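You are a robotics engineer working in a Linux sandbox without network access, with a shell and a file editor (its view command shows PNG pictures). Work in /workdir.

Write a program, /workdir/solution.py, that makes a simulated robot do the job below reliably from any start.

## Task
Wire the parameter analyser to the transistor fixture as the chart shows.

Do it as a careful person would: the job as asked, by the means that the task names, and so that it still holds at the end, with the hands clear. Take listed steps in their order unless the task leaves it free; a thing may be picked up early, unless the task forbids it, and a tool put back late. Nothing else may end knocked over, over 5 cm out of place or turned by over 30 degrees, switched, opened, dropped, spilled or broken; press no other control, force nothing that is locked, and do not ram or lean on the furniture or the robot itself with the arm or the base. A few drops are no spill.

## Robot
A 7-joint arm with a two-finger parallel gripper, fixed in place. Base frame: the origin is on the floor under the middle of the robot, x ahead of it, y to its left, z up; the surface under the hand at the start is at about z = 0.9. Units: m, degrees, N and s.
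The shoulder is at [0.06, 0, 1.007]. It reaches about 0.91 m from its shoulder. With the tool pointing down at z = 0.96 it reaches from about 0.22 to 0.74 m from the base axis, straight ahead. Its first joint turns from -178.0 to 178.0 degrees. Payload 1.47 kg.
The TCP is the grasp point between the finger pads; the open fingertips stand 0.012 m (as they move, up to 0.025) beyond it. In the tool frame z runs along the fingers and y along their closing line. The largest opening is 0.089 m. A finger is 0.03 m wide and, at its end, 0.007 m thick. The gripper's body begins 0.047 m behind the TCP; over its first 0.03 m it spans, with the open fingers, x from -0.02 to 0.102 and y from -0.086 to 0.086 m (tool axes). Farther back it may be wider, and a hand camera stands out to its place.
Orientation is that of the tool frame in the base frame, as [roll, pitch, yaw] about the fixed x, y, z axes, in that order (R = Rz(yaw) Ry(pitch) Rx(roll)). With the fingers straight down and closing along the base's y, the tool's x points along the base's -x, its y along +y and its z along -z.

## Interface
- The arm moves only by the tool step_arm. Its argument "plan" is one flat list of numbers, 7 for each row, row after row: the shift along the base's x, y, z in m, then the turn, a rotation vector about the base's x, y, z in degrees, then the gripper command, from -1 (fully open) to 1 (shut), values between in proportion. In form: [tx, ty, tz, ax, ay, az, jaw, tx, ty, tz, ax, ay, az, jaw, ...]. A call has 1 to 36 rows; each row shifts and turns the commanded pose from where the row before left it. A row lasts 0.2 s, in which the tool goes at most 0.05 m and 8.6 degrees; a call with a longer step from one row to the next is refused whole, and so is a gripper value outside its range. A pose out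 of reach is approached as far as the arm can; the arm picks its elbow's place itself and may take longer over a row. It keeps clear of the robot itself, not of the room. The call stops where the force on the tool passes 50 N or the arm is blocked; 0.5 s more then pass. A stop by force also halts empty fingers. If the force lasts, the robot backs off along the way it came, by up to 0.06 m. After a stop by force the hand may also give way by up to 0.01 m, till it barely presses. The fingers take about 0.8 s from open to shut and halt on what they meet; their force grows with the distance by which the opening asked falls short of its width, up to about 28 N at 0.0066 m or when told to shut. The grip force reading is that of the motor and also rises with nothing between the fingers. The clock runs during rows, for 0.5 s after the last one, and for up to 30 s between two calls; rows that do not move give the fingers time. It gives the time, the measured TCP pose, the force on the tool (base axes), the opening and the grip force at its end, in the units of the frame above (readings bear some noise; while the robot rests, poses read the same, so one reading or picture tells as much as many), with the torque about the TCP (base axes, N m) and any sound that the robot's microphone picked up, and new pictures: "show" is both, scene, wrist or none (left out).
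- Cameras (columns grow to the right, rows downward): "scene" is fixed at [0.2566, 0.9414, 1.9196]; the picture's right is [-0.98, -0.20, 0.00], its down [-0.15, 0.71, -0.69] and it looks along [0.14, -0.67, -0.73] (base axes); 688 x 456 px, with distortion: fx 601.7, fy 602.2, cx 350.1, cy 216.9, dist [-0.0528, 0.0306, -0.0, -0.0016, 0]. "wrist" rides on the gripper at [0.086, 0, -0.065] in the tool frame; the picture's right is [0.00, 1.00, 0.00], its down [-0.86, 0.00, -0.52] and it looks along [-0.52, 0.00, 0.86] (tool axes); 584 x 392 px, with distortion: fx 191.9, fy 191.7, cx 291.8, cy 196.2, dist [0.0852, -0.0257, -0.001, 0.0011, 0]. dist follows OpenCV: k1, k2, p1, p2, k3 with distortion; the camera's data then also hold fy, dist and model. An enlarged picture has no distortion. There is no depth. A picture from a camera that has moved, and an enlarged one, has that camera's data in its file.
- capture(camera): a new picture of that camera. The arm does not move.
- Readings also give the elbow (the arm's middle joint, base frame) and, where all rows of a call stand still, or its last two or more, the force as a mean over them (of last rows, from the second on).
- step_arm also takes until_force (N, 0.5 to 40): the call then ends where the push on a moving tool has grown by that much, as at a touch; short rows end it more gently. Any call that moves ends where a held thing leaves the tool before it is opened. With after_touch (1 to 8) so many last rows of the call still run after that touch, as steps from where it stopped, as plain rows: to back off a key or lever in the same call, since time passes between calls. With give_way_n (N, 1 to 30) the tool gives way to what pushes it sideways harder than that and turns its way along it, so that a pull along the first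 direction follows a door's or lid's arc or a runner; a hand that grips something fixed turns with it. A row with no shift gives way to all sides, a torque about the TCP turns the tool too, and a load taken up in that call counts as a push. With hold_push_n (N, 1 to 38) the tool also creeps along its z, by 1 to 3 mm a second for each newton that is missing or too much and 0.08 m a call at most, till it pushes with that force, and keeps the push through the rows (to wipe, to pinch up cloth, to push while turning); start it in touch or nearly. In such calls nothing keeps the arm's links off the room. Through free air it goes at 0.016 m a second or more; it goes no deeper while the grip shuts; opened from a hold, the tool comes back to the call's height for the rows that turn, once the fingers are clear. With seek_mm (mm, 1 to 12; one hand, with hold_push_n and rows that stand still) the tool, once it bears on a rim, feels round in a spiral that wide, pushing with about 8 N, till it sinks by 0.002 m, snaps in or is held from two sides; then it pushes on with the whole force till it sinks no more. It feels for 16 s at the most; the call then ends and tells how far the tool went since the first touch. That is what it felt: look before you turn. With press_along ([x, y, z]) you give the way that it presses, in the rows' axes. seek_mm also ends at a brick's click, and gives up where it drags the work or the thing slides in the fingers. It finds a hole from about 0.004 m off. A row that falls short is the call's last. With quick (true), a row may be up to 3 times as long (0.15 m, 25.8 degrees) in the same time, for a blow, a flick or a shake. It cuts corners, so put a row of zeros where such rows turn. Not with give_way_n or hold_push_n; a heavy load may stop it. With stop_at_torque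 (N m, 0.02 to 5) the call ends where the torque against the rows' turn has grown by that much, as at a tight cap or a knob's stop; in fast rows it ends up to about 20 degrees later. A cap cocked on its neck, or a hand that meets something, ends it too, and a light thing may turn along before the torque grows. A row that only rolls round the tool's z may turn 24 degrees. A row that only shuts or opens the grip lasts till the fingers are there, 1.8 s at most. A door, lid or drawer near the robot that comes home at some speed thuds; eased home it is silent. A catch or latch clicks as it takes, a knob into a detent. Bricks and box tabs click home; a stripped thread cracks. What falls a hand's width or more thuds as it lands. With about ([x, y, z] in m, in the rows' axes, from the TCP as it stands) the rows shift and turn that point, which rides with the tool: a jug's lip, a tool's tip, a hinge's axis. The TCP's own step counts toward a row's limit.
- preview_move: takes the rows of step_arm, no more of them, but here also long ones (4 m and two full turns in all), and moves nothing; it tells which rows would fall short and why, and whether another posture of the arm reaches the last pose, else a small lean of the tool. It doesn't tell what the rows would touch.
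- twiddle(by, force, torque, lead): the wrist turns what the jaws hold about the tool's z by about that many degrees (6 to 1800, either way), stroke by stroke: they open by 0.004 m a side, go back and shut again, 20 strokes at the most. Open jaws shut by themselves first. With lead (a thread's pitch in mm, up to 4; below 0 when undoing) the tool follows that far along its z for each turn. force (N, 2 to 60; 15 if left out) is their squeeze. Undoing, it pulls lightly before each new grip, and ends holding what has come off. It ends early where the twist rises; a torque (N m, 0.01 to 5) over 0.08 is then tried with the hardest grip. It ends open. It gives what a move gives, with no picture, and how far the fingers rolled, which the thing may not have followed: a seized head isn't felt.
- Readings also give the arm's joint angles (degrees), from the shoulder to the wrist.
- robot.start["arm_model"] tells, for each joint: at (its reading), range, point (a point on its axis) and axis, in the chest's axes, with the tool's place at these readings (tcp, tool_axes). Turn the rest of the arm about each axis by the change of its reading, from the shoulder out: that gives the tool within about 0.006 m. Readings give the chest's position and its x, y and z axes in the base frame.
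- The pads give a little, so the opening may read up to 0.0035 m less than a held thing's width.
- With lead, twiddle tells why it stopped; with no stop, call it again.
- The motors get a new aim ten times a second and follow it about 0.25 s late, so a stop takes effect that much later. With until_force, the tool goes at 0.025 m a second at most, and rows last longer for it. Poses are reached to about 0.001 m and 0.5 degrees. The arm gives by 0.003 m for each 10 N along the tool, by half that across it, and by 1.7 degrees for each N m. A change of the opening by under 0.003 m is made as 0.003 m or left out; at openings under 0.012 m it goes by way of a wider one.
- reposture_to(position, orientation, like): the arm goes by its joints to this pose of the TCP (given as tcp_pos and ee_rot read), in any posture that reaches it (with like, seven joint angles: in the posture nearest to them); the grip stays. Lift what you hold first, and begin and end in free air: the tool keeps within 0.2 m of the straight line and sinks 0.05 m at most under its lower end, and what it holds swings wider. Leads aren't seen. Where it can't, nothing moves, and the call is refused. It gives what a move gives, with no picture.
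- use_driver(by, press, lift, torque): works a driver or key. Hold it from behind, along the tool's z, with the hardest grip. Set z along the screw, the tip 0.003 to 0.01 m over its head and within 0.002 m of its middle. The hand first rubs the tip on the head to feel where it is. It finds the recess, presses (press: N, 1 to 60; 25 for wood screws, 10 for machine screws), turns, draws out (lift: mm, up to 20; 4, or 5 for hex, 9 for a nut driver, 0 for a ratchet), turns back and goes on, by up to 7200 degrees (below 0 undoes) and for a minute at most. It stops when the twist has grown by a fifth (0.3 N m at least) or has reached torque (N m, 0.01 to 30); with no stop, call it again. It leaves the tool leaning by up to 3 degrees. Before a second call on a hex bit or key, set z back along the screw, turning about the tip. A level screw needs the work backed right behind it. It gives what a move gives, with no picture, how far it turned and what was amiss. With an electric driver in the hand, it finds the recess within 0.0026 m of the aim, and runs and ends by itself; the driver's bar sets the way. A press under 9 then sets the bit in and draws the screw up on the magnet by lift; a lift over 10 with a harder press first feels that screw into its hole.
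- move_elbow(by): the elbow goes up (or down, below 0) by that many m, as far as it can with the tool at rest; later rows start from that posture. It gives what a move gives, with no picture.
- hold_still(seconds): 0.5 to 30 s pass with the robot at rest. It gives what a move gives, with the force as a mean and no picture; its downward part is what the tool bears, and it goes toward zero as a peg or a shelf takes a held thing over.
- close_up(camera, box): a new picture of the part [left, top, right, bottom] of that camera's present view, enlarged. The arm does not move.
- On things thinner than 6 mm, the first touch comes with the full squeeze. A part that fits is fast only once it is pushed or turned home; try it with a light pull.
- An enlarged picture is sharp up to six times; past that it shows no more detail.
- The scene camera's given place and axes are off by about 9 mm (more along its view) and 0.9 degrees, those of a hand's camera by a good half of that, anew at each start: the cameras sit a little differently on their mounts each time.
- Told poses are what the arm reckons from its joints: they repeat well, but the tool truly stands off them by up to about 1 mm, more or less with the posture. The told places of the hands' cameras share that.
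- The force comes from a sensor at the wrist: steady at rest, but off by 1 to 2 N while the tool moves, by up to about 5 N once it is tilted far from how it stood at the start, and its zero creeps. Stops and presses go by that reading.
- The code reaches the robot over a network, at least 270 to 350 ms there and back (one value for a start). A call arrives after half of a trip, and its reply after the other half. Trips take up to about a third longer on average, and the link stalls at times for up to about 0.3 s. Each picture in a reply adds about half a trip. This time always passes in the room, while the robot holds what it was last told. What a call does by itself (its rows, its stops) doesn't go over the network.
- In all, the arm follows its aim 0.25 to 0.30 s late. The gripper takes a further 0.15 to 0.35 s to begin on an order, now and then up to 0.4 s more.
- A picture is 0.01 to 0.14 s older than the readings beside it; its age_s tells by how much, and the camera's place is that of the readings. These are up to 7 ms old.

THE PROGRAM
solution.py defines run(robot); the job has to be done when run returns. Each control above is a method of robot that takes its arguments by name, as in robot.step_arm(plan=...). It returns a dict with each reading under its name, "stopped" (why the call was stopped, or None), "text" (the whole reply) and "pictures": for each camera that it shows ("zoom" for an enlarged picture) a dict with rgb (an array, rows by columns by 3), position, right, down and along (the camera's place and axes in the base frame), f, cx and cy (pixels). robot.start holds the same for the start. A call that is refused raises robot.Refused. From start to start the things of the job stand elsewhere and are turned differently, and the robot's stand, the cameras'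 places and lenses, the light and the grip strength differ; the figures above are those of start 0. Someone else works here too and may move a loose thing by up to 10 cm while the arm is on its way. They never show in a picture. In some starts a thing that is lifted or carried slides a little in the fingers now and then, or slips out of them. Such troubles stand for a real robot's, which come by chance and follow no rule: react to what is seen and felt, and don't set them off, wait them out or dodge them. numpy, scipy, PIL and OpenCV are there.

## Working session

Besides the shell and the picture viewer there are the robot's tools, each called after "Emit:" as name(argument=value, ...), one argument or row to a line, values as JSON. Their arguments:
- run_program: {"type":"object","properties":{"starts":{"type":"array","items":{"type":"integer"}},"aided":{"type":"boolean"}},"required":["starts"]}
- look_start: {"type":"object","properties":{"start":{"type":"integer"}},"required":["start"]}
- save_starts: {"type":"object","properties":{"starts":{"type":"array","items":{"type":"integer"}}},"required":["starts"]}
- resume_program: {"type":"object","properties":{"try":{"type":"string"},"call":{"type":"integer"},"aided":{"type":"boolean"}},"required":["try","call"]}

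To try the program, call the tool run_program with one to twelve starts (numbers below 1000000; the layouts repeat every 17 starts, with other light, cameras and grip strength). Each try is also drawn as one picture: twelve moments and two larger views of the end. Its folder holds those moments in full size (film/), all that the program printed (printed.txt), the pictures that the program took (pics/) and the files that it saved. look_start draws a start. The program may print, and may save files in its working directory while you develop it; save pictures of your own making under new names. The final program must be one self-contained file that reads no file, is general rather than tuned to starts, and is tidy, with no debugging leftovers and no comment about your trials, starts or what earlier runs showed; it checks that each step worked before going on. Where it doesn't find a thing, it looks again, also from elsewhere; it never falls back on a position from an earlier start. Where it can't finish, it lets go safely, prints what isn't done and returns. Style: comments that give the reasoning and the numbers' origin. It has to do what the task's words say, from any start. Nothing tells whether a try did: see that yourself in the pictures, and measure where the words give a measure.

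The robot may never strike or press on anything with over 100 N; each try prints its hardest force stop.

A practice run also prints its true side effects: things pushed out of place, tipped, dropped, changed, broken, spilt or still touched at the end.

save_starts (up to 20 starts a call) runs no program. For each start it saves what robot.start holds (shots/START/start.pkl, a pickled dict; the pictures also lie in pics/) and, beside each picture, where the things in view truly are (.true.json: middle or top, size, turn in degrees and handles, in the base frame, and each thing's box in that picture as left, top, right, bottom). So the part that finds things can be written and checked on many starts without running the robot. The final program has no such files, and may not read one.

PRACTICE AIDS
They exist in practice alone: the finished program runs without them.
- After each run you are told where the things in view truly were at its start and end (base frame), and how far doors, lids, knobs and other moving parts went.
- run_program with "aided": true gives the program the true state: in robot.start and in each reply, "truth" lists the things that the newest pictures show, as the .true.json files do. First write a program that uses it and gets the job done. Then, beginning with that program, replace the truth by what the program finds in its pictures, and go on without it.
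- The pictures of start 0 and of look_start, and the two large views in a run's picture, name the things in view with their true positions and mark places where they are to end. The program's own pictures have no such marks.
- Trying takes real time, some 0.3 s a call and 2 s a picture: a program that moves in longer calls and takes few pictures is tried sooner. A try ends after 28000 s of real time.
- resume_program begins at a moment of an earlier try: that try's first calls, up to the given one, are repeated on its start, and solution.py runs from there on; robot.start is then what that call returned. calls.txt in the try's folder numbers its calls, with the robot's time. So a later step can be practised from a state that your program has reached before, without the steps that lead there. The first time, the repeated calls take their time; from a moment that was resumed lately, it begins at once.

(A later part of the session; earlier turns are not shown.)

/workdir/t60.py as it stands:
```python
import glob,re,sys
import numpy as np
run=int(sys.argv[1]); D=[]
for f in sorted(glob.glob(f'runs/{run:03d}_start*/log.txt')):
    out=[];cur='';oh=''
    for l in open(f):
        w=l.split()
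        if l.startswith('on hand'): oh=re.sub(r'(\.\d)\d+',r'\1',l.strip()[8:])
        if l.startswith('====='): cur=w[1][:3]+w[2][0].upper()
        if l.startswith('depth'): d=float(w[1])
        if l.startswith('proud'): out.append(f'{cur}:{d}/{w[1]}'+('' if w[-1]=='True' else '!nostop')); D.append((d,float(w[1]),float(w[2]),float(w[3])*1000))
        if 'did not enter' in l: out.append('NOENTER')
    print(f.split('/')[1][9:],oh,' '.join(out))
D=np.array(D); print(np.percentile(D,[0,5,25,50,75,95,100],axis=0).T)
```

Emit:
run_program(
  starts=[204,231,215,201,185,186,174,171,172,173,175,176],
)

```text
start 204: the program ran to its end; ended at 2048 s after 1126 calls; force stops 0; side effects: none; picture: runs/062_start204/film.png
truly, at the start (base frame, m): red lead middle [0.335, -0.083, 0.902]; red plug middle [0.328, 0.249, 0.906], turned 1.0 degrees; red plug middle [0.341, -0.415, 0.906], turned -179.0 degrees; orange lead middle [0.477, -0.117, 0.902]; orange plug middle [0.453, 0.214, 0.906], turned 4.0 degrees; orange plug middle [0.498, -0.449, 0.906], turned -176.0 degrees; blue lead middle [0.288, -0.068, 0.902]; blue plug middle [0.29, 0.264, 0.906], turned -1.0 degrees; blue plug middle [0.283, -0.4, 0.906], turned 179.0 degrees; green lead middle [0.396, 0.072, 0.903]; green plug middle [0.355, 0.392, 0.906], turned -11.0 degrees; green plug middle [0.422, -0.252, 0.906], turned -174.0 degrees; yellow lead middle [0.56, 0.053, 0.903]; yellow plug middle [0.582, 0.384, 0.906], turned -3.0 degrees; yellow plug middle [0.546, -0.277, 0.906], turned -178.0 degrees; black lead middle [0.384, -0.002, 0.902]
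truly, at the end (base frame, m): red lead middle [0.6, 0.038, 0.986]; red plug middle [0.647, 0.25, 0.983], turned 65.0 degrees; red plug middle [0.638, -0.173, 0.968], turned 107.0 degrees; orange lead middle [0.582, 0.045, 0.965]; orange plug middle [0.643, 0.213, 0.983], turned 61.0 degrees; orange plug middle [0.642, -0.097, 0.968], turned 118.0 degrees; blue lead middle [0.617, -0.004, 0.968]; blue plug middle [0.64, 0.175, 0.983], turned 57.0 degrees; blue plug middle [0.636, -0.211, 0.968], turned 119.0 degrees; green lead middle [0.577, -0.009, 0.967]; green plug middle [0.637, 0.137, 0.984], turned 65.0 degrees; green plug middle [0.64, -0.135, 0.968], turned 110.0 degrees; yellow lead middle [0.631, -0.067, 0.984]; yellow plug middle [0.633, 0.099, 0.983], turned 69.0 degrees; yellow plug middle [0.632, -0.287, 0.968], turned -165.0 degrees; black lead middle [0.581, -0.138, 0.97]
All seven leads are wired as the chart shows.

start 231: the program ran to its end; ended at 1834 s after 1027 calls; force stops 1, the hardest at 50 N; side effects: none; picture: runs/062_start231/film.png
truly, at the start (base frame, m): red lead middle [0.317, 0.044, 0.903]; red plug middle [0.28, 0.374, 0.906], turned 6.0 degrees; red plug middle [0.351, -0.286, 0.906], turned -176.0 degrees; orange lead middle [0.435, -0.097, 0.902]; orange plug middle [0.441, 0.234, 0.906], turned -1.0 degrees; orange plug middle [0.425, -0.429, 0.906], turned 179.0 degrees; blue lead middle [0.331, -0.005, 0.902]; blue plug middle [0.342, 0.315, 0.906], turned 4.0 degrees; blue plug middle [0.307, -0.322, 0.906], turned -172.0 degrees; green lead middle [0.408, 0.008, 0.903]; green plug middle [0.406, 0.339, 0.906], turned 2.0 degrees; green plug middle [0.373, -0.322, 0.907], turned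 168.0 degrees; yellow lead middle [0.597, -0.082, 0.902]; yellow plug middle [0.541, 0.245, 0.906], turned 10.0 degrees; yellow plug middle [0.656, -0.409, 0.907], turned -170.0 degrees; black lead middle [0.384, -0.097, 0.902]
truly, at the end (base frame, m): red lead middle [0.589, 0.042, 0.965]; red plug middle [0.627, 0.237, 0.983], turned 69.0 degrees; red plug middle [0.631, -0.158, 0.968], turned 110.0 degrees; orange lead middle [0.598, 0.038, 0.963]; orange plug middle [0.631, 0.199, 0.983], turned -17.0 degrees; orange plug middle [0.637, -0.082, 0.968], turned 106.0 degrees; blue lead middle [0.608, 0.001, 0.966]; blue plug middle [0.635, 0.162, 0.983], turned 67.0 degrees; blue plug middle [0.629, -0.196, 0.968], turned 107.0 degrees; green lead middle [0.572, 0.018, 0.963]; green plug middle [0.639, 0.124, 0.983], turned 75.0 degrees; green plug middle [0.634, -0.12, 0.968], turned 109.0 degrees; yellow lead middle [0.6, -0.077, 0.968]; yellow plug middle [0.643, 0.086, 0.983], turned 70.0 degrees; yellow plug middle [0.623, -0.271, 0.968], turned 113.0 degrees; black lead middle [0.596, -0.113, 0.975]
All seven leads are wired as the chart shows.

start 215: the program ran to its end; ended at 2817 s after 1438 calls; force stops 0; side effects: none; picture: runs/062_start215/film.png
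truly, at the start (base frame, m): red lead middle [0.374, 0.103, 0.902]; red plug middle [0.386, 0.435, 0.906], turned -2.0 degrees; red plug middle [0.362, -0.229, 0.906], turned 178.0 degrees; orange lead middle [0.499, -0.032, 0.902]; orange plug middle [0.494, 0.298, 0.906], turned -7.0 degrees; orange plug middle [0.503, -0.363, 0.906], turned -179.0 degrees; blue lead middle [0.332, 0.026, 0.902]; blue plug middle [0.329, 0.358, 0.906], turned 0.0 degrees; blue plug middle [0.332, -0.306, 0.906], turned -180.0 degrees; green lead middle [0.489, 0.058, 0.904]; green plug middle [0.477, 0.387, 0.906], turned -1.0 degrees; green plug middle [0.477, -0.269, 0.906], turned 180.0 degrees; yellow lead middle [0.631, -0.056, 0.902]; yellow plug middle [0.597, 0.274, 0.906], turned 6.0 degrees; yellow plug middle [0.668, -0.386, 0.906], turned -174.0 degrees; black lead middle [0.481, 0.111, 0.904]
truly, at the end (base frame, m): red lead middle [0.625, 0.089, 0.967]; red plug middle [0.677, 0.289, 0.983], turned 72.0 degrees; red plug middle [0.673, -0.107, 0.968], turned 116.0 degrees; orange lead middle [0.617, 0.101, 0.964]; orange plug middle [0.681, 0.251, 0.983], turned -19.0 degrees; orange plug middle [0.666, -0.031, 0.968], turned -151.0 degrees; blue lead middle [0.649, 0.061, 0.957]; blue plug middle [0.685, 0.213, 0.983], turned -20.0 degrees; blue plug middle [0.677, -0.144, 0.968], turned 119.0 degrees; green lead middle [0.626, 0.031, 0.966]; green plug middle [0.689, 0.175, 0.983], turned 62.0 degrees; green plug middle [0.67, -0.069, 0.968], turned 75.0 degrees; yellow lead middle [0.63, -0.035, 0.962]; yellow plug middle [0.694, 0.137, 0.983], turned 67.0 degrees; yellow plug middle [0.684, -0.22, 0.968], turned 132.0 degrees; black lead middle [0.625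, -0.073, 0.97]
All seven leads are wired as the chart shows.

start 201: the program ran to its end; ended at 2130 s after 1181 calls; force stops 0; side effects: none; picture: runs/062_start201/film.png
truly, at the start (base frame, m): red lead middle [0.38, 0.039, 0.902]; red plug middle [0.384, 0.371, 0.906], turned -1.0 degrees; red plug middle [0.376, -0.293, 0.906], turned 179.0 degrees; orange lead middle [0.501, -0.05, 0.902]; orange plug middle [0.517, 0.281, 0.906], turned -4.0 degrees; orange plug middle [0.483, -0.382, 0.906], turned 177.0 degrees; blue lead middle [0.347, -0.003, 0.902]; blue plug middle [0.346, 0.329, 0.906], turned 0.0 degrees; blue plug middle [0.344, -0.335, 0.906], turned 180.0 degrees; green lead middle [0.487, 0.116, 0.902]; green plug middle [0.521, 0.447, 0.906], turned -4.0 degrees; green plug middle [0.453, -0.214, 0.906], turned 174.0 degrees; yellow lead middle [0.65, -0.013, 0.902]; yellow plug middle [0.596, 0.314, 0.906], turned 10.0 degrees; yellow plug middle [0.706, -0.34, 0.908], turned -171.0 degrees; black lead middle [0.464, 0.044, 0.902]
truly, at the end (base frame, m): red lead middle [0.637, 0.101, 0.975]; red plug middle [0.677, 0.285, 0.983], turned 77.0 degrees; red plug middle [0.669, -0.109, 0.968], turned 124.0 degrees; orange lead middle [0.622, 0.1, 0.958]; orange plug middle [0.682, 0.247, 0.983], turned -16.0 degrees; orange plug middle [0.65, -0.035, 0.968], turned 126.0 degrees; blue lead middle [0.66, 0.061, 0.974]; blue plug middle [0.687, 0.21, 0.983], turned 72.0 degrees; blue plug middle [0.679, -0.145, 0.968], turned 130.0 degrees; green lead middle [0.629, 0.019, 0.964]; green plug middle [0.692, 0.172, 0.983], turned 73.0 degrees; green plug middle [0.66, -0.072, 0.968], turned 127.0 degrees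; yellow lead middle [0.646, -0.039, 0.967]; yellow plug middle [0.696, 0.134, 0.983], turned 68.0 degrees; yellow plug middle [0.698, -0.219, 0.968], turned 130.0 degrees; black lead middle [0.644, -0.074, 0.976]
All seven leads are wired as the chart shows.

start 185: the program ran to its end; ended at 1599 s after 861 calls; force stops 0; side effects: none; picture: runs/062_start185/film.png
truly, at the start (base frame, m): red lead middle [0.379, -0.091, 0.902]; red plug middle [0.384, 0.241, 0.906], turned -1.0 degrees; red plug middle [0.374, -0.423, 0.906], turned 179.0 degrees; orange lead middle [0.501, -0.151, 0.902]; orange plug middle [0.517, 0.181, 0.906], turned -4.0 degrees; orange plug middle [0.472, -0.48, 0.906], turned 174.0 degrees; blue lead middle [0.442, -0.002, 0.902]; blue plug middle [0.415, 0.327, 0.906], turned 8.0 degrees; blue plug middle [0.399, -0.325, 0.907], turned 157.0 degrees; green lead middle [0.497, -0.072, 0.903]; green plug middle [0.491, 0.26, 0.906], turned 0.0 degrees; green plug middle [0.5, -0.402, 0.906], turned 168.0 degrees; yellow lead middle [0.587, -0.105, 0.902]; yellow plug middle [0.593, 0.227, 0.906], turned -1.0 degrees; yellow plug middle [0.584, -0.437, 0.906], turned 179.0 degrees; black lead middle [0.411, -0.123, 0.902]
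truly, at the end (base frame, m): red lead middle [0.621, 0.003, 0.975]; red plug middle [0.675, 0.194, 0.983], turned 70.0 degrees; red plug middle [0.666, -0.209, 0.968], turned 108.0 degrees; orange lead middle [0.628, -0.014, 0.967]; orange plug middle [0.675, 0.156, 0.983], turned -24.0 degrees; orange plug middle [0.669, -0.133, 0.968], turned 108.0 degrees; blue lead middle [0.619, -0.066, 0.971]; blue plug middle [0.675, 0.118, 0.983], turned 67.0 degrees; blue plug middle [0.664, -0.247, 0.968], turned 110.0 degrees; green lead middle [0.606, -0.051, 0.96]; green plug middle [0.675, 0.08, 0.983], turned 66.0 degrees; green plug middle [0.668, -0.171, 0.968], turned 112.0 degrees; yellow lead middle [0.641, -0.146, 0.967]; yellow plug middle [0.675, 0.042, 0.983], turned 65.0 degrees; yellow plug middle [0.661, -0.323, 0.968], turned 114.0 degrees; black lead middle [0.61, -0.177, 0.965]
All seven leads are wired as the chart shows.

start 186: the program ran to its end; ended at 1523 s after 846 calls; force stops 0; side effects: none; picture: runs/062_start186/film.png
truly, at the start (base frame, m): red lead middle [0.388, 0.074, 0.902]; red plug middle [0.389, 0.406, 0.906], turned 0.0 degrees; red plug middle [0.388, -0.258, 0.906], turned 180.0 degrees; orange lead middle [0.535, 0.1, 0.902]; orange plug middle [0.582, 0.429, 0.906], turned -8.0 degrees; orange plug middle [0.486, -0.228, 0.906], turned 173.0 degrees; blue lead middle [0.358, -0.051, 0.902]; blue plug middle [0.337, 0.28, 0.906], turned 3.0 degrees; blue plug middle [0.377, -0.383, 0.906], turned -177.0 degrees; green lead middle [0.489, 0.02, 0.902]; green plug middle [0.505, 0.352, 0.906], turned -3.0 degrees; green plug middle [0.475, -0.312, 0.906], turned 179.0 degrees; yellow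 lead middle [0.584, -0.002, 0.902]; yellow plug middle [0.585, 0.329, 0.906], turned -1.0 degrees; yellow plug middle [0.585, -0.333, 0.906], turned -180.0 degrees; black lead middle [0.439, 0.023, 0.902]
truly, at the end (base frame, m): red lead middle [0.627, 0.096, 0.975]; red plug middle [0.675, 0.294, 0.983], turned 70.0 degrees; red plug middle [0.677, -0.114, 0.968], turned 113.0 degrees; orange lead middle [0.614, 0.138, 0.962]; orange plug middle [0.675, 0.257, 0.983], turned 66.0 degrees; orange plug middle [0.674, -0.038, 0.968], turned 120.0 degrees; blue lead middle [0.624, 0.038, 0.972]; blue plug middle [0.675, 0.218, 0.983], turned 70.0 degrees; blue plug middle [0.678, -0.152, 0.968], turned 111.0 degrees; green lead middle [0.606, 0.068, 0.959]; green plug middle [0.675, 0.18, 0.983], turned 66.0 degrees; green plug middle [0.676, -0.076, 0.968], turned 119.0 degrees; yellow lead middle [0.627, -0.049, 0.969]; yellow plug middle [0.675, 0.142, 0.983], turned 64.0 degrees; yellow plug middle [0.681, -0.228, 0.968], turned 120.0 degrees; black lead middle [0.623, -0.081, 0.969]
All seven leads are wired as the chart shows.

start 174: the program ran to its end; ended at 2267 s after 1213 calls; force stops 0; side effects: none; picture: runs/062_start174/film.png
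truly, at the start (base frame, m): red lead middle [0.411, 0.132, 0.902]; red plug middle [0.429, 0.464, 0.906], turned -1.0 degrees; red plug middle [0.391, -0.199, 0.906], turned 178.0 degrees; orange lead middle [0.546, 0.149, 0.903]; orange plug middle [0.573, 0.478, 0.906], turned -6.0 degrees; orange plug middle [0.503, -0.178, 0.906], turned 173.0 degrees; blue lead middle [0.344, 0.029, 0.902]; blue plug middle [0.322, 0.357, 0.906], turned 5.0 degrees; blue plug middle [0.372, -0.294, 0.906], turned 170.0 degrees; green lead middle [0.528, -0.016, 0.902]; green plug middle [0.522, 0.315, 0.906], turned 1.0 degrees; green plug middle [0.534, -0.348, 0.906], turned -179.0 degrees; yellow lead middle [0.598, 0.155, 0.902]; yellow plug middle [0.632, 0.485, 0.906], turned -5.0 degrees; yellow plug middle [0.57, -0.175, 0.906], turned 174.0 degrees; black lead middle [0.374, 0.042, 0.903]
truly, at the end (base frame, m): red lead middle [0.623, 0.125, 0.97]; red plug middle [0.694, 0.349, 0.983], turned 62.0 degrees; red plug middle [0.668, -0.081, 0.968], turned 114.0 degrees; orange lead middle [0.621, 0.144, 0.96]; orange plug middle [0.691, 0.311, 0.983], turned 62.0 degrees; orange plug middle [0.664, -0.005, 0.971], turned 110.0 degrees; blue lead middle [0.621, 0.082, 0.97]; blue plug middle [0.688, 0.273, 0.983], turned 64.0 degrees; blue plug middle [0.669, -0.119, 0.968], turned 112.0 degrees; green lead middle [0.613, 0.107, 0.966]; green plug middle [0.685, 0.235, 0.983], turned 150.0 degrees; green plug middle [0.666, -0.043, 0.968], turned 112.0 degrees; yellow lead middle [0.686, 0.022, 0.999]; yellow plug middle [0.682, 0.197, 0.983], turned 69.0 degrees; yellow plug middle [0.672, -0.195, 0.968], turned 102.0 degrees; black lead middle [0.619, -0.038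, 0.966]
All seven leads are wired as the chart shows.

start 171: the program ran to its end; ended at 1568 s after 841 calls; force stops 0; side effects: none; picture: runs/062_start171/film.png
truly, at the start (base frame, m): red lead middle [0.335, -0.086, 0.902]; red plug middle [0.334, 0.246, 0.906], turned 0.0 degrees; red plug middle [0.335, -0.418, 0.906], turned -180.0 degrees; orange lead middle [0.545, 0.034, 0.902]; orange plug middle [0.536, 0.366, 0.906], turned 1.0 degrees; orange plug middle [0.55, -0.298, 0.906], turned -179.0 degrees; blue lead middle [0.289, 0.002, 0.902]; blue plug middle [0.299, 0.334, 0.906], turned -2.0 degrees; blue plug middle [0.276, -0.33, 0.906], turned 178.0 degrees; green lead middle [0.382, 0.056, 0.903]; green plug middle [0.396, 0.386, 0.906], turned -4.0 degrees; green plug middle [0.358, -0.274, 0.906], turned 174.0 degrees; yellow lead middle [0.523, -0.065, 0.902]; yellow plug middle [0.524, 0.267, 0.906], turned 0.0 degrees; yellow plug middle [0.524, -0.397, 0.906], turned -180.0 degrees; black lead middle [0.402, -0.087, 0.902]
truly, at the end (base frame, m): red lead middle [0.572, 0.042, 0.971]; red plug middle [0.625, 0.244, 0.983], turned 69.0 degrees; red plug middle [0.625, -0.172, 0.968], turned 111.0 degrees; orange lead middle [0.577, 0.036, 0.969]; orange plug middle [0.625, 0.206, 0.983], turned 73.0 degrees; orange plug middle [0.625, -0.096, 0.968], turned 119.0 degrees; blue lead middle [0.566, -0.023, 0.973]; blue plug middle [0.625, 0.168, 0.983], turned 70.0 degrees; blue plug middle [0.625, -0.21, 0.968], turned 110.0 degrees; green lead middle [0.552, -0.016, 0.959]; green plug middle [0.625, 0.13, 0.983], turned 63.0 degrees; green plug middle [0.625, -0.134, 0.968], turned 114.0 degrees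; yellow lead middle [0.575, -0.068, 0.957]; yellow plug middle [0.625, 0.092, 0.983], turned 58.0 degrees; yellow plug middle [0.625, -0.286, 0.968], turned 118.0 degrees; black lead middle [0.571, -0.139, 0.967]
All seven leads are wired as the chart shows.

start 172: the program ran to its end; ended at 1606 s after 861 calls; force stops 0; side effects: none; picture: runs/062_start172/film.png
truly, at the start (base frame, m): red lead middle [0.384, 0.093, 0.902]; red plug middle [0.388, 0.425, 0.906], turned -1.0 degrees; red plug middle [0.381, -0.239, 0.906], turned 179.0 degrees; orange lead middle [0.502, 0.058, 0.902]; orange plug middle [0.496, 0.39, 0.906], turned 1.0 degrees; orange plug middle [0.506, -0.274, 0.906], turned -179.0 degrees; blue lead middle [0.338, -0.003, 0.902]; blue plug middle [0.336, 0.329, 0.906], turned 0.0 degrees; blue plug middle [0.337, -0.335, 0.906], turned -180.0 degrees; green lead middle [0.428, 0.169, 0.903]; green plug middle [0.39, 0.499, 0.906], turned 7.0 degrees; green plug middle [0.487, -0.157, 0.907], turned -163.0 degrees; yellow lead middle [0.595, 0.023, 0.903]; yellow plug middle [0.581, 0.354, 0.906], turned 3.0 degrees; yellow plug middle [0.602, -0.309, 0.906], turned -179.0 degrees; black lead middle [0.448, 0.053, 0.902]
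truly, at the end (base frame, m): red lead middle [0.623, 0.14, 0.969]; red plug middle [0.675, 0.344, 0.983], turned 69.0 degrees; red plug middle [0.67, -0.062, 0.968], turned 108.0 degrees; orange lead middle [0.624, 0.157, 0.968]; orange plug middle [0.675, 0.306, 0.983], turned 63.0 degrees; orange plug middle [0.673, 0.014, 0.968], turned 114.0 degrees; blue lead middle [0.627, 0.096, 0.977]; blue plug middle [0.675, 0.269, 0.983], turned 69.0 degrees; blue plug middle [0.668, -0.1, 0.968], turned 107.0 degrees; green lead middle [0.599, 0.096, 0.958]; green plug middle [0.675, 0.23, 0.983], turned 63.0 degrees; green plug middle [0.671, -0.024, 0.968], turned 111.0 degrees; yellow lead middle [0.638, 0.002, 0.965]; yellow plug middle [0.675, 0.192, 0.983], turned 72.0 degrees; yellow plug middle [0.664, -0.176, 0.968], turned 112.0 degrees; black lead middle [0.61, -0.026, 0.969]
All seven leads are wired as the chart shows.

start 173: the program ran to its end; ended at 1485 s after 832 calls; force stops 0; side effects: none; picture: runs/062_start173/film.png
truly, at the start (base frame, m): red lead middle [0.386, -0.027, 0.902]; red plug middle [0.376, 0.305, 0.906], turned 2.0 degrees; red plug middle [0.396, -0.359, 0.906], turned -178.0 degrees; orange lead middle [0.571, 0.04, 0.902]; orange plug middle [0.624, 0.366, 0.906], turned -8.0 degrees; orange plug middle [0.507, -0.284, 0.906], turned 170.0 degrees; blue lead middle [0.344, -0.002, 0.902]; blue plug middle [0.345, 0.33, 0.906], turned 0.0 degrees; blue plug middle [0.339, -0.334, 0.906], turned 180.0 degrees; green lead middle [0.46, -0.006, 0.903]; green plug middle [0.46, 0.324, 0.906], turned 0.0 degrees; green plug middle [0.457, -0.332, 0.906], turned -168.0 degrees; yellow lead middle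 [0.586, -0.061, 0.903]; yellow plug middle [0.587, 0.27, 0.907], turned 4.0 degrees; yellow plug middle [0.581, -0.393, 0.906], turned 179.0 degrees; black lead middle [0.454, -0.121, 0.902]
truly, at the end (base frame, m): red lead middle [0.629, 0.046, 0.973]; red plug middle [0.675, 0.244, 0.983], turned 68.0 degrees; red plug middle [0.67, -0.169, 0.968], turned 109.0 degrees; orange lead middle [0.637, 0.034, 0.961]; orange plug middle [0.675, 0.206, 0.983], turned -23.0 degrees; orange plug middle [0.671, -0.093, 0.968], turned 101.0 degrees; blue lead middle [0.621, -0.023, 0.97]; blue plug middle [0.675, 0.168, 0.983], turned 70.0 degrees; blue plug middle [0.67, -0.207, 0.968], turned 110.0 degrees; green lead middle [0.608, 0.02, 0.959]; green plug middle [0.675, 0.13, 0.983], turned 66.0 degrees; green plug middle [0.671, -0.131, 0.968], turned 114.0 degrees; yellow lead middle [0.643, -0.103, 0.965]; yellow plug middle [0.675, 0.092, 0.983], turned 69.0 degrees; yellow plug middle [0.669, -0.283, 0.968], turned 114.0 degrees; black lead middle [0.63, -0.147, 0.972]
All seven leads are wired as the chart shows.

start 175: the program ran to its end; ended at 1537 s after 831 calls; force stops 0; side effects: none; picture: runs/062_start175/film.png
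truly, at the start (base frame, m): red lead middle [0.329, 0.01, 0.903]; red plug middle [0.327, 0.339, 0.906], turned 3.0 degrees; red plug middle [0.323, -0.317, 0.906], turned 179.0 degrees; orange lead middle [0.384, 0.127, 0.903]; orange plug middle [0.318, 0.452, 0.906], turned 11.0 degrees; orange plug middle [0.445, -0.198, 0.906], turned -168.0 degrees; blue lead middle [0.335, 0.111, 0.903]; blue plug middle [0.386, 0.438, 0.906], turned -8.0 degrees; blue plug middle [0.292, -0.218, 0.906], turned 172.0 degrees; green lead middle [0.423, -0.053, 0.902]; green plug middle [0.424, 0.279, 0.906], turned -1.0 degrees; green plug middle [0.422, -0.385, 0.906], turned 180.0 degrees; yellow lead middle [0.522, -0.043, 0.904]; yellow plug middle [0.525, 0.287, 0.906], turned -11.0 degrees; yellow plug middle [0.535, -0.375, 0.906], turned -179.0 degrees; black lead middle [0.384, 0.103, 0.903]
truly, at the end (base frame, m): red lead middle [0.572, 0.094, 0.96]; red plug middle [0.625, 0.294, 0.983], turned 68.0 degrees; red plug middle [0.623, -0.128, 0.968], turned 117.0 degrees; orange lead middle [0.556, 0.089, 0.963]; orange plug middle [0.625, 0.256, 0.983], turned 68.0 degrees; orange plug middle [0.619, -0.052, 0.968], turned 115.0 degrees; blue lead middle [0.562, 0.036, 0.953]; blue plug middle [0.625, 0.218, 0.983], turned 65.0 degrees; blue plug middle [0.626, -0.165, 0.968], turned 118.0 degrees; green lead middle [0.554, 0.04, 0.977]; green plug middle [0.625, 0.181, 0.988], turned 160.0 degrees; green plug middle [0.621, -0.09, 0.968], turned 114.0 degrees; yellow lead middle [0.585, -0.058, 0.967]; yellow plug middle [0.625, 0.142, 0.983], turned 67.0 degrees; yellow plug middle [0.63, -0.241, 0.968], turned 119.0 degrees; black lead middle [0.579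, -0.081, 0.975]
All seven leads are wired as the chart shows.

start 176: the program ran to its end; ended at 1505 s after 806 calls; force stops 0; side effects: none; picture: runs/062_start176/film.png
truly, at the start (base frame, m): red lead middle [0.23, 0.327, 0.902]; red plug middle [-0.004, 0.563, 0.906], turned 45.0 degrees; red plug middle [0.463, 0.092, 0.906], turned -135.0 degrees; orange lead middle [0.393, 0.333, 0.902]; orange plug middle [0.158, 0.568, 0.906], turned 52.0 degrees; orange plug middle [0.625, 0.096, 0.906], turned -134.0 degrees; blue lead middle [0.236, 0.242, 0.902]; blue plug middle [0.01, 0.485, 0.906], turned 43.0 degrees; blue plug middle [0.46, -0.003, 0.906], turned -137.0 degrees; green lead middle [0.313, 0.37, 0.903]; green plug middle [0.08, 0.606, 0.907], turned 47.0 degrees; green plug middle [0.539, 0.127, 0.906], turned -137.0 degrees; yellow lead middle [0.4, 0.417, 0.902]; yellow plug middle [0.168, 0.655, 0.906], turned 44.0 degrees; yellow plug middle [0.634, 0.181, 0.906], turned -136.0 degrees; black lead middle [0.244, 0.414, 0.902]
truly, at the end (base frame, m): red lead middle [0.382, 0.503, 0.971]; red plug middle [0.269, 0.685, 0.983], turned 113.0 degrees; red plug middle [0.56, 0.375, 0.968], turned 155.0 degrees; orange lead middle [0.39, 0.508, 0.953]; orange plug middle [0.296, 0.658, 0.983], turned 20.0 degrees; orange plug middle [0.507, 0.429, 0.968], turned 156.0 degrees; blue lead middle [0.412, 0.478, 0.975]; blue plug middle [0.323, 0.632, 0.983], turned 115.0 degrees; blue plug middle [0.586, 0.348, 0.968], turned 154.0 degrees; green lead middle [0.382, 0.479, 0.959]; green plug middle [0.35, 0.605, 0.983], turned 111.0 degrees; green plug middle [0.533, 0.402, 0.968], turned 160.0 degrees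; yellow lead middle [0.488, 0.416, 0.965]; yellow plug middle [0.377, 0.578, 0.983], turned 116.0 degrees; yellow plug middle [0.64, 0.293, 0.968], turned 160.0 degrees; black lead middle [0.501, 0.379, 0.966]
All seven leads are wired as the chart shows.
```

```bash
cd /workdir && python3 t60.py 062 2>&1 | cut -c1-260; for s in 174 175; do echo == $s; grep -v "^   \." runs/062_start$s/log.txt | grep -E "=====|push|depth|proud|pressed|plucked|TROUBLE|swept|unplug" | cut -c1-200; done
```

```text
171 [0.3  0.0 0.2] oraF:14.5/1.6 oraA:14.2/2.3 yelA:15.2/1.3 yelF:14.6/1.9 whiA:14.5/0.8 whiF:14.5/1.6 greA:15.0/3.1 greA:15.8/1.6 greF:14.8/1.8 blaA:15.1/1.1 blaF:14.5/1.4 redF:15.0/1.6 redA:14.9/2.2 bluA:14.4/1.8 bluF:14.8/1.5
172 [ 0.5  0.0 -0.4] yelA:13.9/1.3 yelF:13.9/1.5 whiA:13.9/1.4 whiF:14.0/2.0 oraF:14.5/2.1 oraA:14.6/1.1 greA:14.4/1.4 greF:14.2/2.0 blaA:14.3/1.6 blaF:13.9/1.5 redF:13.9/2.2 redA:14.3/1.1 bluF:14.2/2.4 bluA:14.2/1.3
173 [0.5 0.1 0.2] yelA:14.9/1.6 yelF:15.2/1.8 whiA:14.7/1.6 whiF:15.2/1.5 oraF:14.8/2.3 oraA:14.8/1.4 greF:14.8/2.1 greA:15.0/1.6 blaA:15.0/1.7 blaF:15.6/1.8 redF:15.1/2.2 redA:14.6/1.6 bluA:14.8/1.0 bluF:14.7/1.9
174 [0.2   0.2 0.2] whiA:14.8/1.0 whiF:14.8/1.3 yelA:15.0/1.3 yelF:15.2/1.5 oraF:14.2/2.9 oraF:14.1/2.3 oraA:14.8/1.4 greF:15.2/1.6 greA:15.1/1.5 redF:14.4/2.0 redA:15.1/1.6 blaA:14.8/1.3 blaF:14.9/0.9 bluF:14.9/1.2 bluA:15.0/1.2 whiF:14.5/1.3
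175 [ 0.5  0.0 -0.3] yelA:14.4/1.3 yelF:14.8/1.2 whiA:14.8/1.1 whiF:15.4/1.1 redF:14.6/1.1 redA:15.0/1.5 bluA:15.3/1.3 bluF:14.2/1.4 blaA:14.4/1.2 blaF:13.7/1.9 oraA:14.5/1.7 oraF:14.3/1.3 greF:14.6/1.5 greA:14.5/7.8
176 [ 0.3 -0.0 -0.1] yelA:15.2/1.2 yelF:14.8/1.0 whiA:15.1/1.0 whiF:14.3/1.0 oraF:14.8/1.0 oraA:14.6/1.4 greF:14.8/1.0 greA:14.8/1.2 blaA:14.8/1.1 blaF:14.5/1.1 redF:15.0/1.0 redA:14.8/1.2 bluF:14.8/1.2 bluA:14.8/1.2
185 [0.2 0.0 0.0] yelA:14.5/1.3 yelF:14.6/1.3 whiA:14.7/1.3 whiF:14.4/0.9 greF:14.2/1.0 greA:14.4/1.2 oraF:14.8/1.0 oraA:14.8/1.1 blaA:14.5/1.5 blaF:14.5/1.1 bluA:14.1/1.0 bluF:14.4/0.8 redF:14.3/1.1 redA:14.2/5.5 redA:14.2/1.0
186 [ 0.3 -0.0 -0.2] whiA:14.4/1.2 whiF:14.0/1.1 yelA:14.7/0.9 yelF:14.9/0.8 oraF:14.5/1.2 oraA:15.1/1.1 greF:14.2/0.9 greA:15.1/1.0 blaA:14.8/1.0 blaF:14.5/1.1 redF:14.0/0.8 redA:14.1/0.9 bluF:14.2/0.8 bluA:14.4/0.8
201 [ 0.3 -0.0  0.1] bluF:14.0/1.0 bluA:14.7/1.1 yelA:14.0/1.2 yelF:14.7/1.2 whiA:15.4/1.0 whiF:14.3/1.6 greA:13.3/2.9 greA:14.3/1.1 greF:14.5/1.5 oraF:12.3/4.6 oraF:14.5/1.7 oraA:14.8/1.7 blaA:14.5/0.9 blaF:14.2/1.1 redF:14.4/1.4 redA:14.9/1.5
204 [ 0.4 -0.1  0.5] bluF:15.3/-1.8 bluA:16.1/1.7 yelA:15.9/0.8 yelF:15.4/1.2 yelF:15.2/1.5 yelF:15.1/1.4 whiA:15.1/0.4 whiF:15.4/1.4 oraF:15.4/2.1 oraA:15.2/2.0 greA:15.1/1.7 greF:14.2/4.6 greF:13.9/3.9 greF:13.6/6.1 greF:15.2/2.1 blaA:15.1/0.7 blaF:14.7/-1.9
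215 [1.2 0.1 0.6] bluF:14.4/2.0 bluA:15.4/2.4 yelF:15.0/1.7 yelA:15.1/2.5 whiA:15.0/2.1 whiF:14.8/2.0 blaA:14.7/2.2 blaF:14.9/2.0 greA:14.6/2.2 greF:14.8/2.6 oraF:15.2/1.8 oraA:14.9/2.5 redA:15.0/2.6 redF:15.1/1.8 NOENTER NOENTER greF:14.5/1.9
231 [ 0.3 -0.0 -0.0] bluF:14.4/0.5 redA:14.5/1.5 redF:14.9/1.0 bluA:14.7/1.2 yelA:14.6/0.9 yelF:14.7/0.9 whiA:14.7/1.0 whiF:14.5/1.1 oraF:15.0/0.9 oraA:15.1/1.4 greF:16.9/0.1 greA:15.0/1.1 blaF:14.5/1.1 blaA:14.9/0.8
[[12.3   13.9   14.4   14.7   15.    15.4   16.9  ]
 [-1.9    0.8    1.1    1.3    1.8    2.615  7.8  ]
 [-3.6   -0.61  -0.2    0.     0.2    1.7    6.4  ]
 [ 5.5    8.1    9.5    9.7    9.75  10.1   12.2  ]]
== 174
===== white analyser 6
===== white analyser 6
===== white analyser 6
push seated 5.8:3(1) 8.0:3(2) 8.4:4(2) 9.2:6(1) 10.2:8(1) 11.3:9(1) 14.4:9(2)
pressed 0.2 [ 0.7 -0.4  0.7]
depth 14.8
proud 1.0 0.0 0.0096 [-0.1 -0.2  1.5] True
===== white fixture 4
push seated 3.8:2(0) 5.0:4(1) 7.0:4(1) 8.4:6(1) 9.0:8(2) 9.7:10(1) 10.6:11(2) 12.5:13(2) 14.0:13(1)
pressed 0.5 [1.2 0.3 1.9]
depth 14.8
proud 1.3 0.0 0.0096 [-0.1 -0.4  1.7] True
===== yellow analyser 4
===== yellow analyser 4
push seated 3.4:2(1) 4.4:3(1) 4.8:6(2) 7.0:6(1) 8.5:7(0) 8.7:9(0) 9.3:12(1) 9.8:14(3) R 10.4:14(1) 10.5:16(4) 10.5:19(2) 10.8:20(1) 14.9:18(2)
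pressed 0.0 [3.2 1.5 1. ]
depth 15.0
proud 1.3 0.2 0.0099 [ 0.7 -0.2  1.7] True
===== yellow fixture 5
===== yellow fixture 5
push seated 1.0:3(1) 1.0:6(2) S 5.2:0(1) 5.4:3(1) 5.5:7(3) 5.6:8(1) 5.7:12(3) 6.4:13(0) 6.4:16(0) R 9.6:11(5) 10.3:14(2) 10.6:16(2) 10.7:19(1) 10.8:22(2) 14.8:19(2)
pressed 0.1 [ 3.9 -2.2  0.5]
depth 15.2
proud 1.5 0.2 0.0096 [ 0.7 -0.7  2.1] True
===== orange fixture 0
push stuck 0.5:0(0) 2.3:2(1) 4.1:3(1) 4.7:5(2) 6.4:5(1) 8.4:7(2) 8.8:8(0) 9.6:11(2) 10.2:14(3) R 10.9:12(1) 11.0:14(1) 11.9:17(2) 11.9:21(4) 12.8:21(1)
plucked  [0.1 0.2 0.1]
push stuck 1.1:3(2) 1.1:7(3) S 8.1:-0(1) 7.9:3(1) 8.1:5(1) 8.7:8(2) 9.2:10(1) 9.7:13(2) 10.0:14(0) R 11.2:12(1) 12.6:14(1) 12.6:18(3) 12.6:20(3)
plucked  [ 0.1  0.4 -1. ]
swept None
push seated 3.9:3(2) 4.4:4(1) 5.3:6(0) 8.5:5(1) 8.6:8(1) 9.4:11(2) 9.9:13(3) R 11.2:11(1) 11.1:15(4) 11.8:16(2) 12.0:19(0) 13.0:20(1) 13.8:23(2)
pressed 0.1 [ 4.8 -0.9  0.3]
depth 14.2
proud 2.9 1.5 0.0083 [ 1.2 -1.4  2. ] True
plucked snappop [0.3 0.  0.4]
swept None
push stuck 1.6:3(2) 1.7:6(3) S 5.9:2(0) 5.7:3(1) 5.9:6(1) 8.6:5(2) 8.9:7(1) 9.3:10(1) 9.9:13(2) 10.4:15(3) R 11.9:14(1) 13.5:14(1) 13.4:17(0) 13.5:21(3)
plucked  [0.5 0.  0.2]
plucked pop [-0.5  0.3 -0.1]
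unplugged
TROUBLE the plug did not go into the fixture: a cord stays under it
===== orange fixture 0
===== orange fixture 0
push jammed 0.6:3(1) 0.6:6(2) S 4.7:1(1) 4.8:4(1) 4.8:8(3) 5.0:9(0) 5.0:13(2) 4.9:15(3)
pressed 1.9 [ 1.5 -0.3  1.2]
plucked  [0.2 0.2 0. ]
push seated 3.6:3(1) 4.5:4(1) 5.1:6(2) 8.7:6(1) 9.0:9(3) 9.3:10(1) 10.1:13(2) 10.4:15(1) R 11.6:12(2) 11.6:16(2) 13.3:18(2) 13.7:19(1)
pressed 0.0 [ 3.6 -0.4  1.6]
depth 14.1
proud 2.3 0.8 0.0099 [ 0.7 -1.3  1.6] True
===== orange analyser 1
push seated 4.8:3(1) 6.4:3(2) 8.1:4(1) 8.8:6(2) 9.9:8(0) 10.0:8(1) 11.5:10(1) 14.8:10(2)
pressed 0.1 [ 1.6 -0.7  1.4]
depth 14.8
proud 1.4 0.3 0.0096 [ 1.  -0.7  1.6] True
===== green fixture 1
push seated 3.4:3(1) 4.3:6(2) 5.2:7(0) 8.0:6(1) 8.5:8(2) 8.7:10(1) 9.2:13(2) R 10.2:12(1) 10.1:16(3) 10.3:18(3) 10.4:20(2) 14.9:17(2)
pressed 0.1 [ 2.9 -1.8  0.8]
depth 15.2
proud 1.6 -0.3 0.0099 [ 0.9 -1.2  1.7] True
===== green analyser 3
push seated 4.3:3(2) 4.3:5(2) 5.0:7(3) 8.0:7(1) 8.3:9(1) 8.9:10(2) 9.4:12(0) 9.6:14(0) R 10.7:14(0) 10.7:17(2) 10.8:19(3) 14.7:18(1)
pressed 0.1 [3.8 0.7 0.6]
depth 15.1
proud 1.5 0.2 0.0093 [1.6 0.4 1.7] True
===== red fixture 2
push seated 4.1:3(1) 4.5:6(2) 7.0:4(1) 8.0:6(1) 9.1:11(3) 9.6:13(3) 9.9:15(3) R 12.4:11(1) 14.4:12(1)
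pressed 0.0 [ 2.5 -1.7  0.4]
depth 14.4
proud 2.0 0.4 0.0099 [ 0.5 -1.   1.5] True
===== red analyser 0
push seated 2.0:3(1) 4.2:4(1) 4.4:6(2) 5.6:8(3) 8.2:6(0) 8.4:9(1) 8.7:11(1) 9.4:13(2) 9.8:14(0) R 10.5:13(1) 10.5:16(0) 10.5:19(2) 10.9:21(3) 14.9:19(1)
pressed -0.1 [2.9 0.4 1.7]
depth 15.1
proud 1.6 0.3 0.0099 [ 1.4 -0.5  1.9] True
===== black analyser 5
push seated 2.2:3(2) 4.9:3(1) 6.9:4(1) 8.1:5(2) 8.7:7(2) 9.2:9(1) 10.3:11(2) 10.6:13(1) R 12.7:12(2) 13.2:13(1)
pressed 1.1 [0.8 0.1 1.8]
depth 14.8
proud 1.3 -0.2 0.0096 [ 1.2 -0.7  1.9] True
===== black fixture 6
push seated 6.1:1(1) 6.9:3(1) 8.5:5(2) 9.0:6(0) 9.8:8(1) 10.6:10(1) 13.3:9(0)
pressed 1.3 [ 1.6 -1.3  1. ]
depth 14.9
proud 0.9 -0.8 0.0096 [ 0.8 -0.7  2. ] True
===== blue fixture 3
push seated 3.7:3(1) 4.5:5(2) 8.2:4(1) 8.7:7(1) 9.2:10(4) 9.8:12(1) 10.3:14(1) R 12.5:12(0) 14.1:12(0)
pressed 0.5 [ 3.1 -1.6  1.2]
depth 14.9
proud 1.2 -0.4 0.0096 [ 1.4 -0.5  1.9] True
===== blue analyser 2
push seated 4.8:2(1) 4.9:4(1) 6.7:5(2) 8.5:6(0) 9.0:8(1) 9.5:10(1) 10.0:12(2) 10.5:14(0) R 12.3:13(2) 13.2:13(0)
pressed 1.5 [ 1.7 -0.5  1.4]
depth 15.0
proud 1.2 -0.2 0.0096 [ 1.3 -0.7  1.9] True
===== white fixture 4
===== white fixture 4
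push seated 0.2:3(1) 0.3:6(3) S 7.8:1(0) 7.9:3(0) 8.4:6(1) 9.2:7(1) 9.5:9(2) 10.4:11(0) 10.7:12(1) 13.5:12(1)
pressed 0.8 [ 1.6 -0.4  1.8]
depth 14.5
proud 1.3 -0.2 0.0099 [ 0.9 -0.6  2. ] True
== 175
===== yellow analyser 4
push seated 3.9:3(1) 4.0:4(1) 4.9:8(2) 7.6:7(0) 7.9:9(2) 8.4:12(2) 8.9:13(1) R 10.0:12(1) 10.0:16(2) 9.9:18(3) 10.5:20(2) 14.1:18(0)
pressed 0.1 [3.3 0.8 0.1]
depth 14.4
proud 1.3 0.0 0.0097 [-0.1 -0.1  1.2] True
===== yellow fixture 5
push seated 3.2:1(1) 4.6:3(2) 6.7:3(2) 8.0:5(2) 8.5:6(1) 9.1:9(2) 9.9:11(3) 10.3:13(1) R 13.3:9(2)
pressed 1.3 [ 2.3 -0.8  0.8]
depth 14.8
proud 1.2 0.0 0.0097 [ 0.  -0.6  1.1] True
===== white analyser 6
===== white analyser 6
push seated 4.4:3(2) 4.7:5(1) 7.1:5(1) 7.8:7(1) 8.5:9(1) 9.1:11(3) 9.7:13(1) 10.1:16(2) R 11.5:13(1) 12.3:16(2) 13.9:16(0)
pressed 0.2 [3.  0.6 0.5]
depth 14.8
proud 1.1 -0.2 0.0097 [-0.3  0.3  1.7] True
===== white fixture 4
===== white fixture 4
push seated 3.2:3(1) 4.1:5(2) 4.5:7(3) 5.3:9(2) 8.5:7(3) 8.5:11(2) 9.3:14(2) R 9.9:14(2) 10.1:17(2) 10.2:18(3) 10.4:22(2) 14.7:19(1)
pressed 0.3 [0.9 0.3 0.9]
depth 15.4
proud 1.1 -0.1 0.0099 [-0.3  0.8  1.2] True
===== red fixture 2
push seated 4.7:2(1) 6.7:5(1) 8.0:6(1) 8.8:10(3) 9.7:13(2) 10.1:15(1) R 11.3:12(2) 12.7:15(1) 14.5:16(2)
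pressed 0.0 [ 1.3 -1.   0.9]
depth 14.6
proud 1.1 -0.0 0.0097 [-0.4  0.3  1.2] True
===== red analyser 0
push seated 4.7:2(0) 6.5:3(1) 8.4:4(1) 8.7:6(2) 9.5:8(1) 10.6:11(1) 10.7:13(2) 10.7:15(2) R 14.7:10(2)
pressed 0.1 [0.6 0.2 0.9]
depth 15.0
proud 1.5 0.3 0.0097 [-0.3  0.3  1.2] True
===== blue analyser 2
push seated 3.4:2(1) 4.1:5(1) 4.8:6(1) 8.0:6(1) 8.2:8(2) 8.9:11(2) 9.5:14(3) R 10.0:13(1) 10.2:15(1) 10.1:17(1) 10.5:20(3) 15.0:18(1)
pressed 0.1 [2.8 2.1 0.6]
depth 15.3
proud 1.3 -0.0 0.0097 [-0.2  0.3  1.6] True
===== blue fixture 3
push seated 3.6:3(2) 4.0:6(1) 5.0:9(3) 7.7:8(1) 8.1:10(0) 9.1:14(2) R 9.7:12(2) 9.8:17(4) 9.8:20(2) 12.9:19(1)
pressed 0.0 [ 0.7 -0.9 -0.3]
depth 14.2
proud 1.4 0.3 0.0097 [-0.2 -0.5  1. ] True
===== black analyser 5
push seated 3.0:3(0) 4.0:6(2) 4.8:8(1) 7.6:6(1) 7.9:9(1) 8.4:12(2) 8.9:14(3) R 9.7:13(2) 9.8:16(3) 10.0:18(1) 10.1:20(1) 14.3:19(2)
pressed 0.1 [2.4 1.3 0.2]
depth 14.4
proud 1.2 -0.1 0.0097 [-0.3  0.7  1.2] True
===== black fixture 6
push seated 3.8:1(2) 5.2:5(1) 7.7:5(2) 8.3:8(2) 9.2:10(2) 9.6:12(2) 10.2:15(3) R 11.7:13(2) 13.4:15(2)
pressed 0.0 [ 2.  -0.5  0.8]
depth 13.7
proud 1.9 0.8 0.0097 [0.  0.5 1.1] True
===== orange analyser 1
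push seated 3.2:2(1) 4.7:5(1) 5.0:6(0) 8.1:6(1) 8.5:8(0) 9.0:10(1) 9.5:13(2) 10.0:15(3) R 12.4:11(1) 13.3:14(3)
pressed 0.8 [0.3 0.9 1.2]
depth 14.5
proud 1.7 0.3 0.0097 [-0.4  0.4  1.7] True
===== orange fixture 0
push seated 2.5:1(2) 3.5:3(3) 4.8:7(3) 7.6:5(2) 8.4:9(3) 9.0:11(2) 9.3:13(1) 10.2:16(1) R 13.1:11(1)
pressed 1.2 [1.7 0.5 0.3]
depth 14.3
proud 1.3 0.1 0.0099 [ 0.  -0.9  1.3] True
===== green fixture 1
push seated 3.8:2(1) 4.4:6(3) 5.3:7(1) 8.2:6(1) 8.4:10(2) 9.0:12(1) 9.9:16(3) R 11.1:14(1) 12.4:15(2) 14.5:18(4)
pressed 0.0 [ 0.8 -0.6  0. ]
depth 14.6
proud 1.5 0.3 0.0097 [-0.2  0.4  1.1] True
===== green analyser 3
push seated 1.9:3(1) 3.6:4(1) 4.8:6(1) 6.5:5(0) 8.4:8(2) 8.7:10(1) 9.2:12(2) 9.7:14(1) R 10.7:14(2) 11.5:15(1) 13.6:16(1)
pressed 0.6 [0.3 1.9 1.3]
depth 14.5
proud 7.8 6.4 0.0055 [0.2 1.  1.6] True
plucked snap [-4.2  1.7 -7.4]
push seated -0.6:2(2)
pressed 6.0 [-3.8 -0.8 12.5]
```

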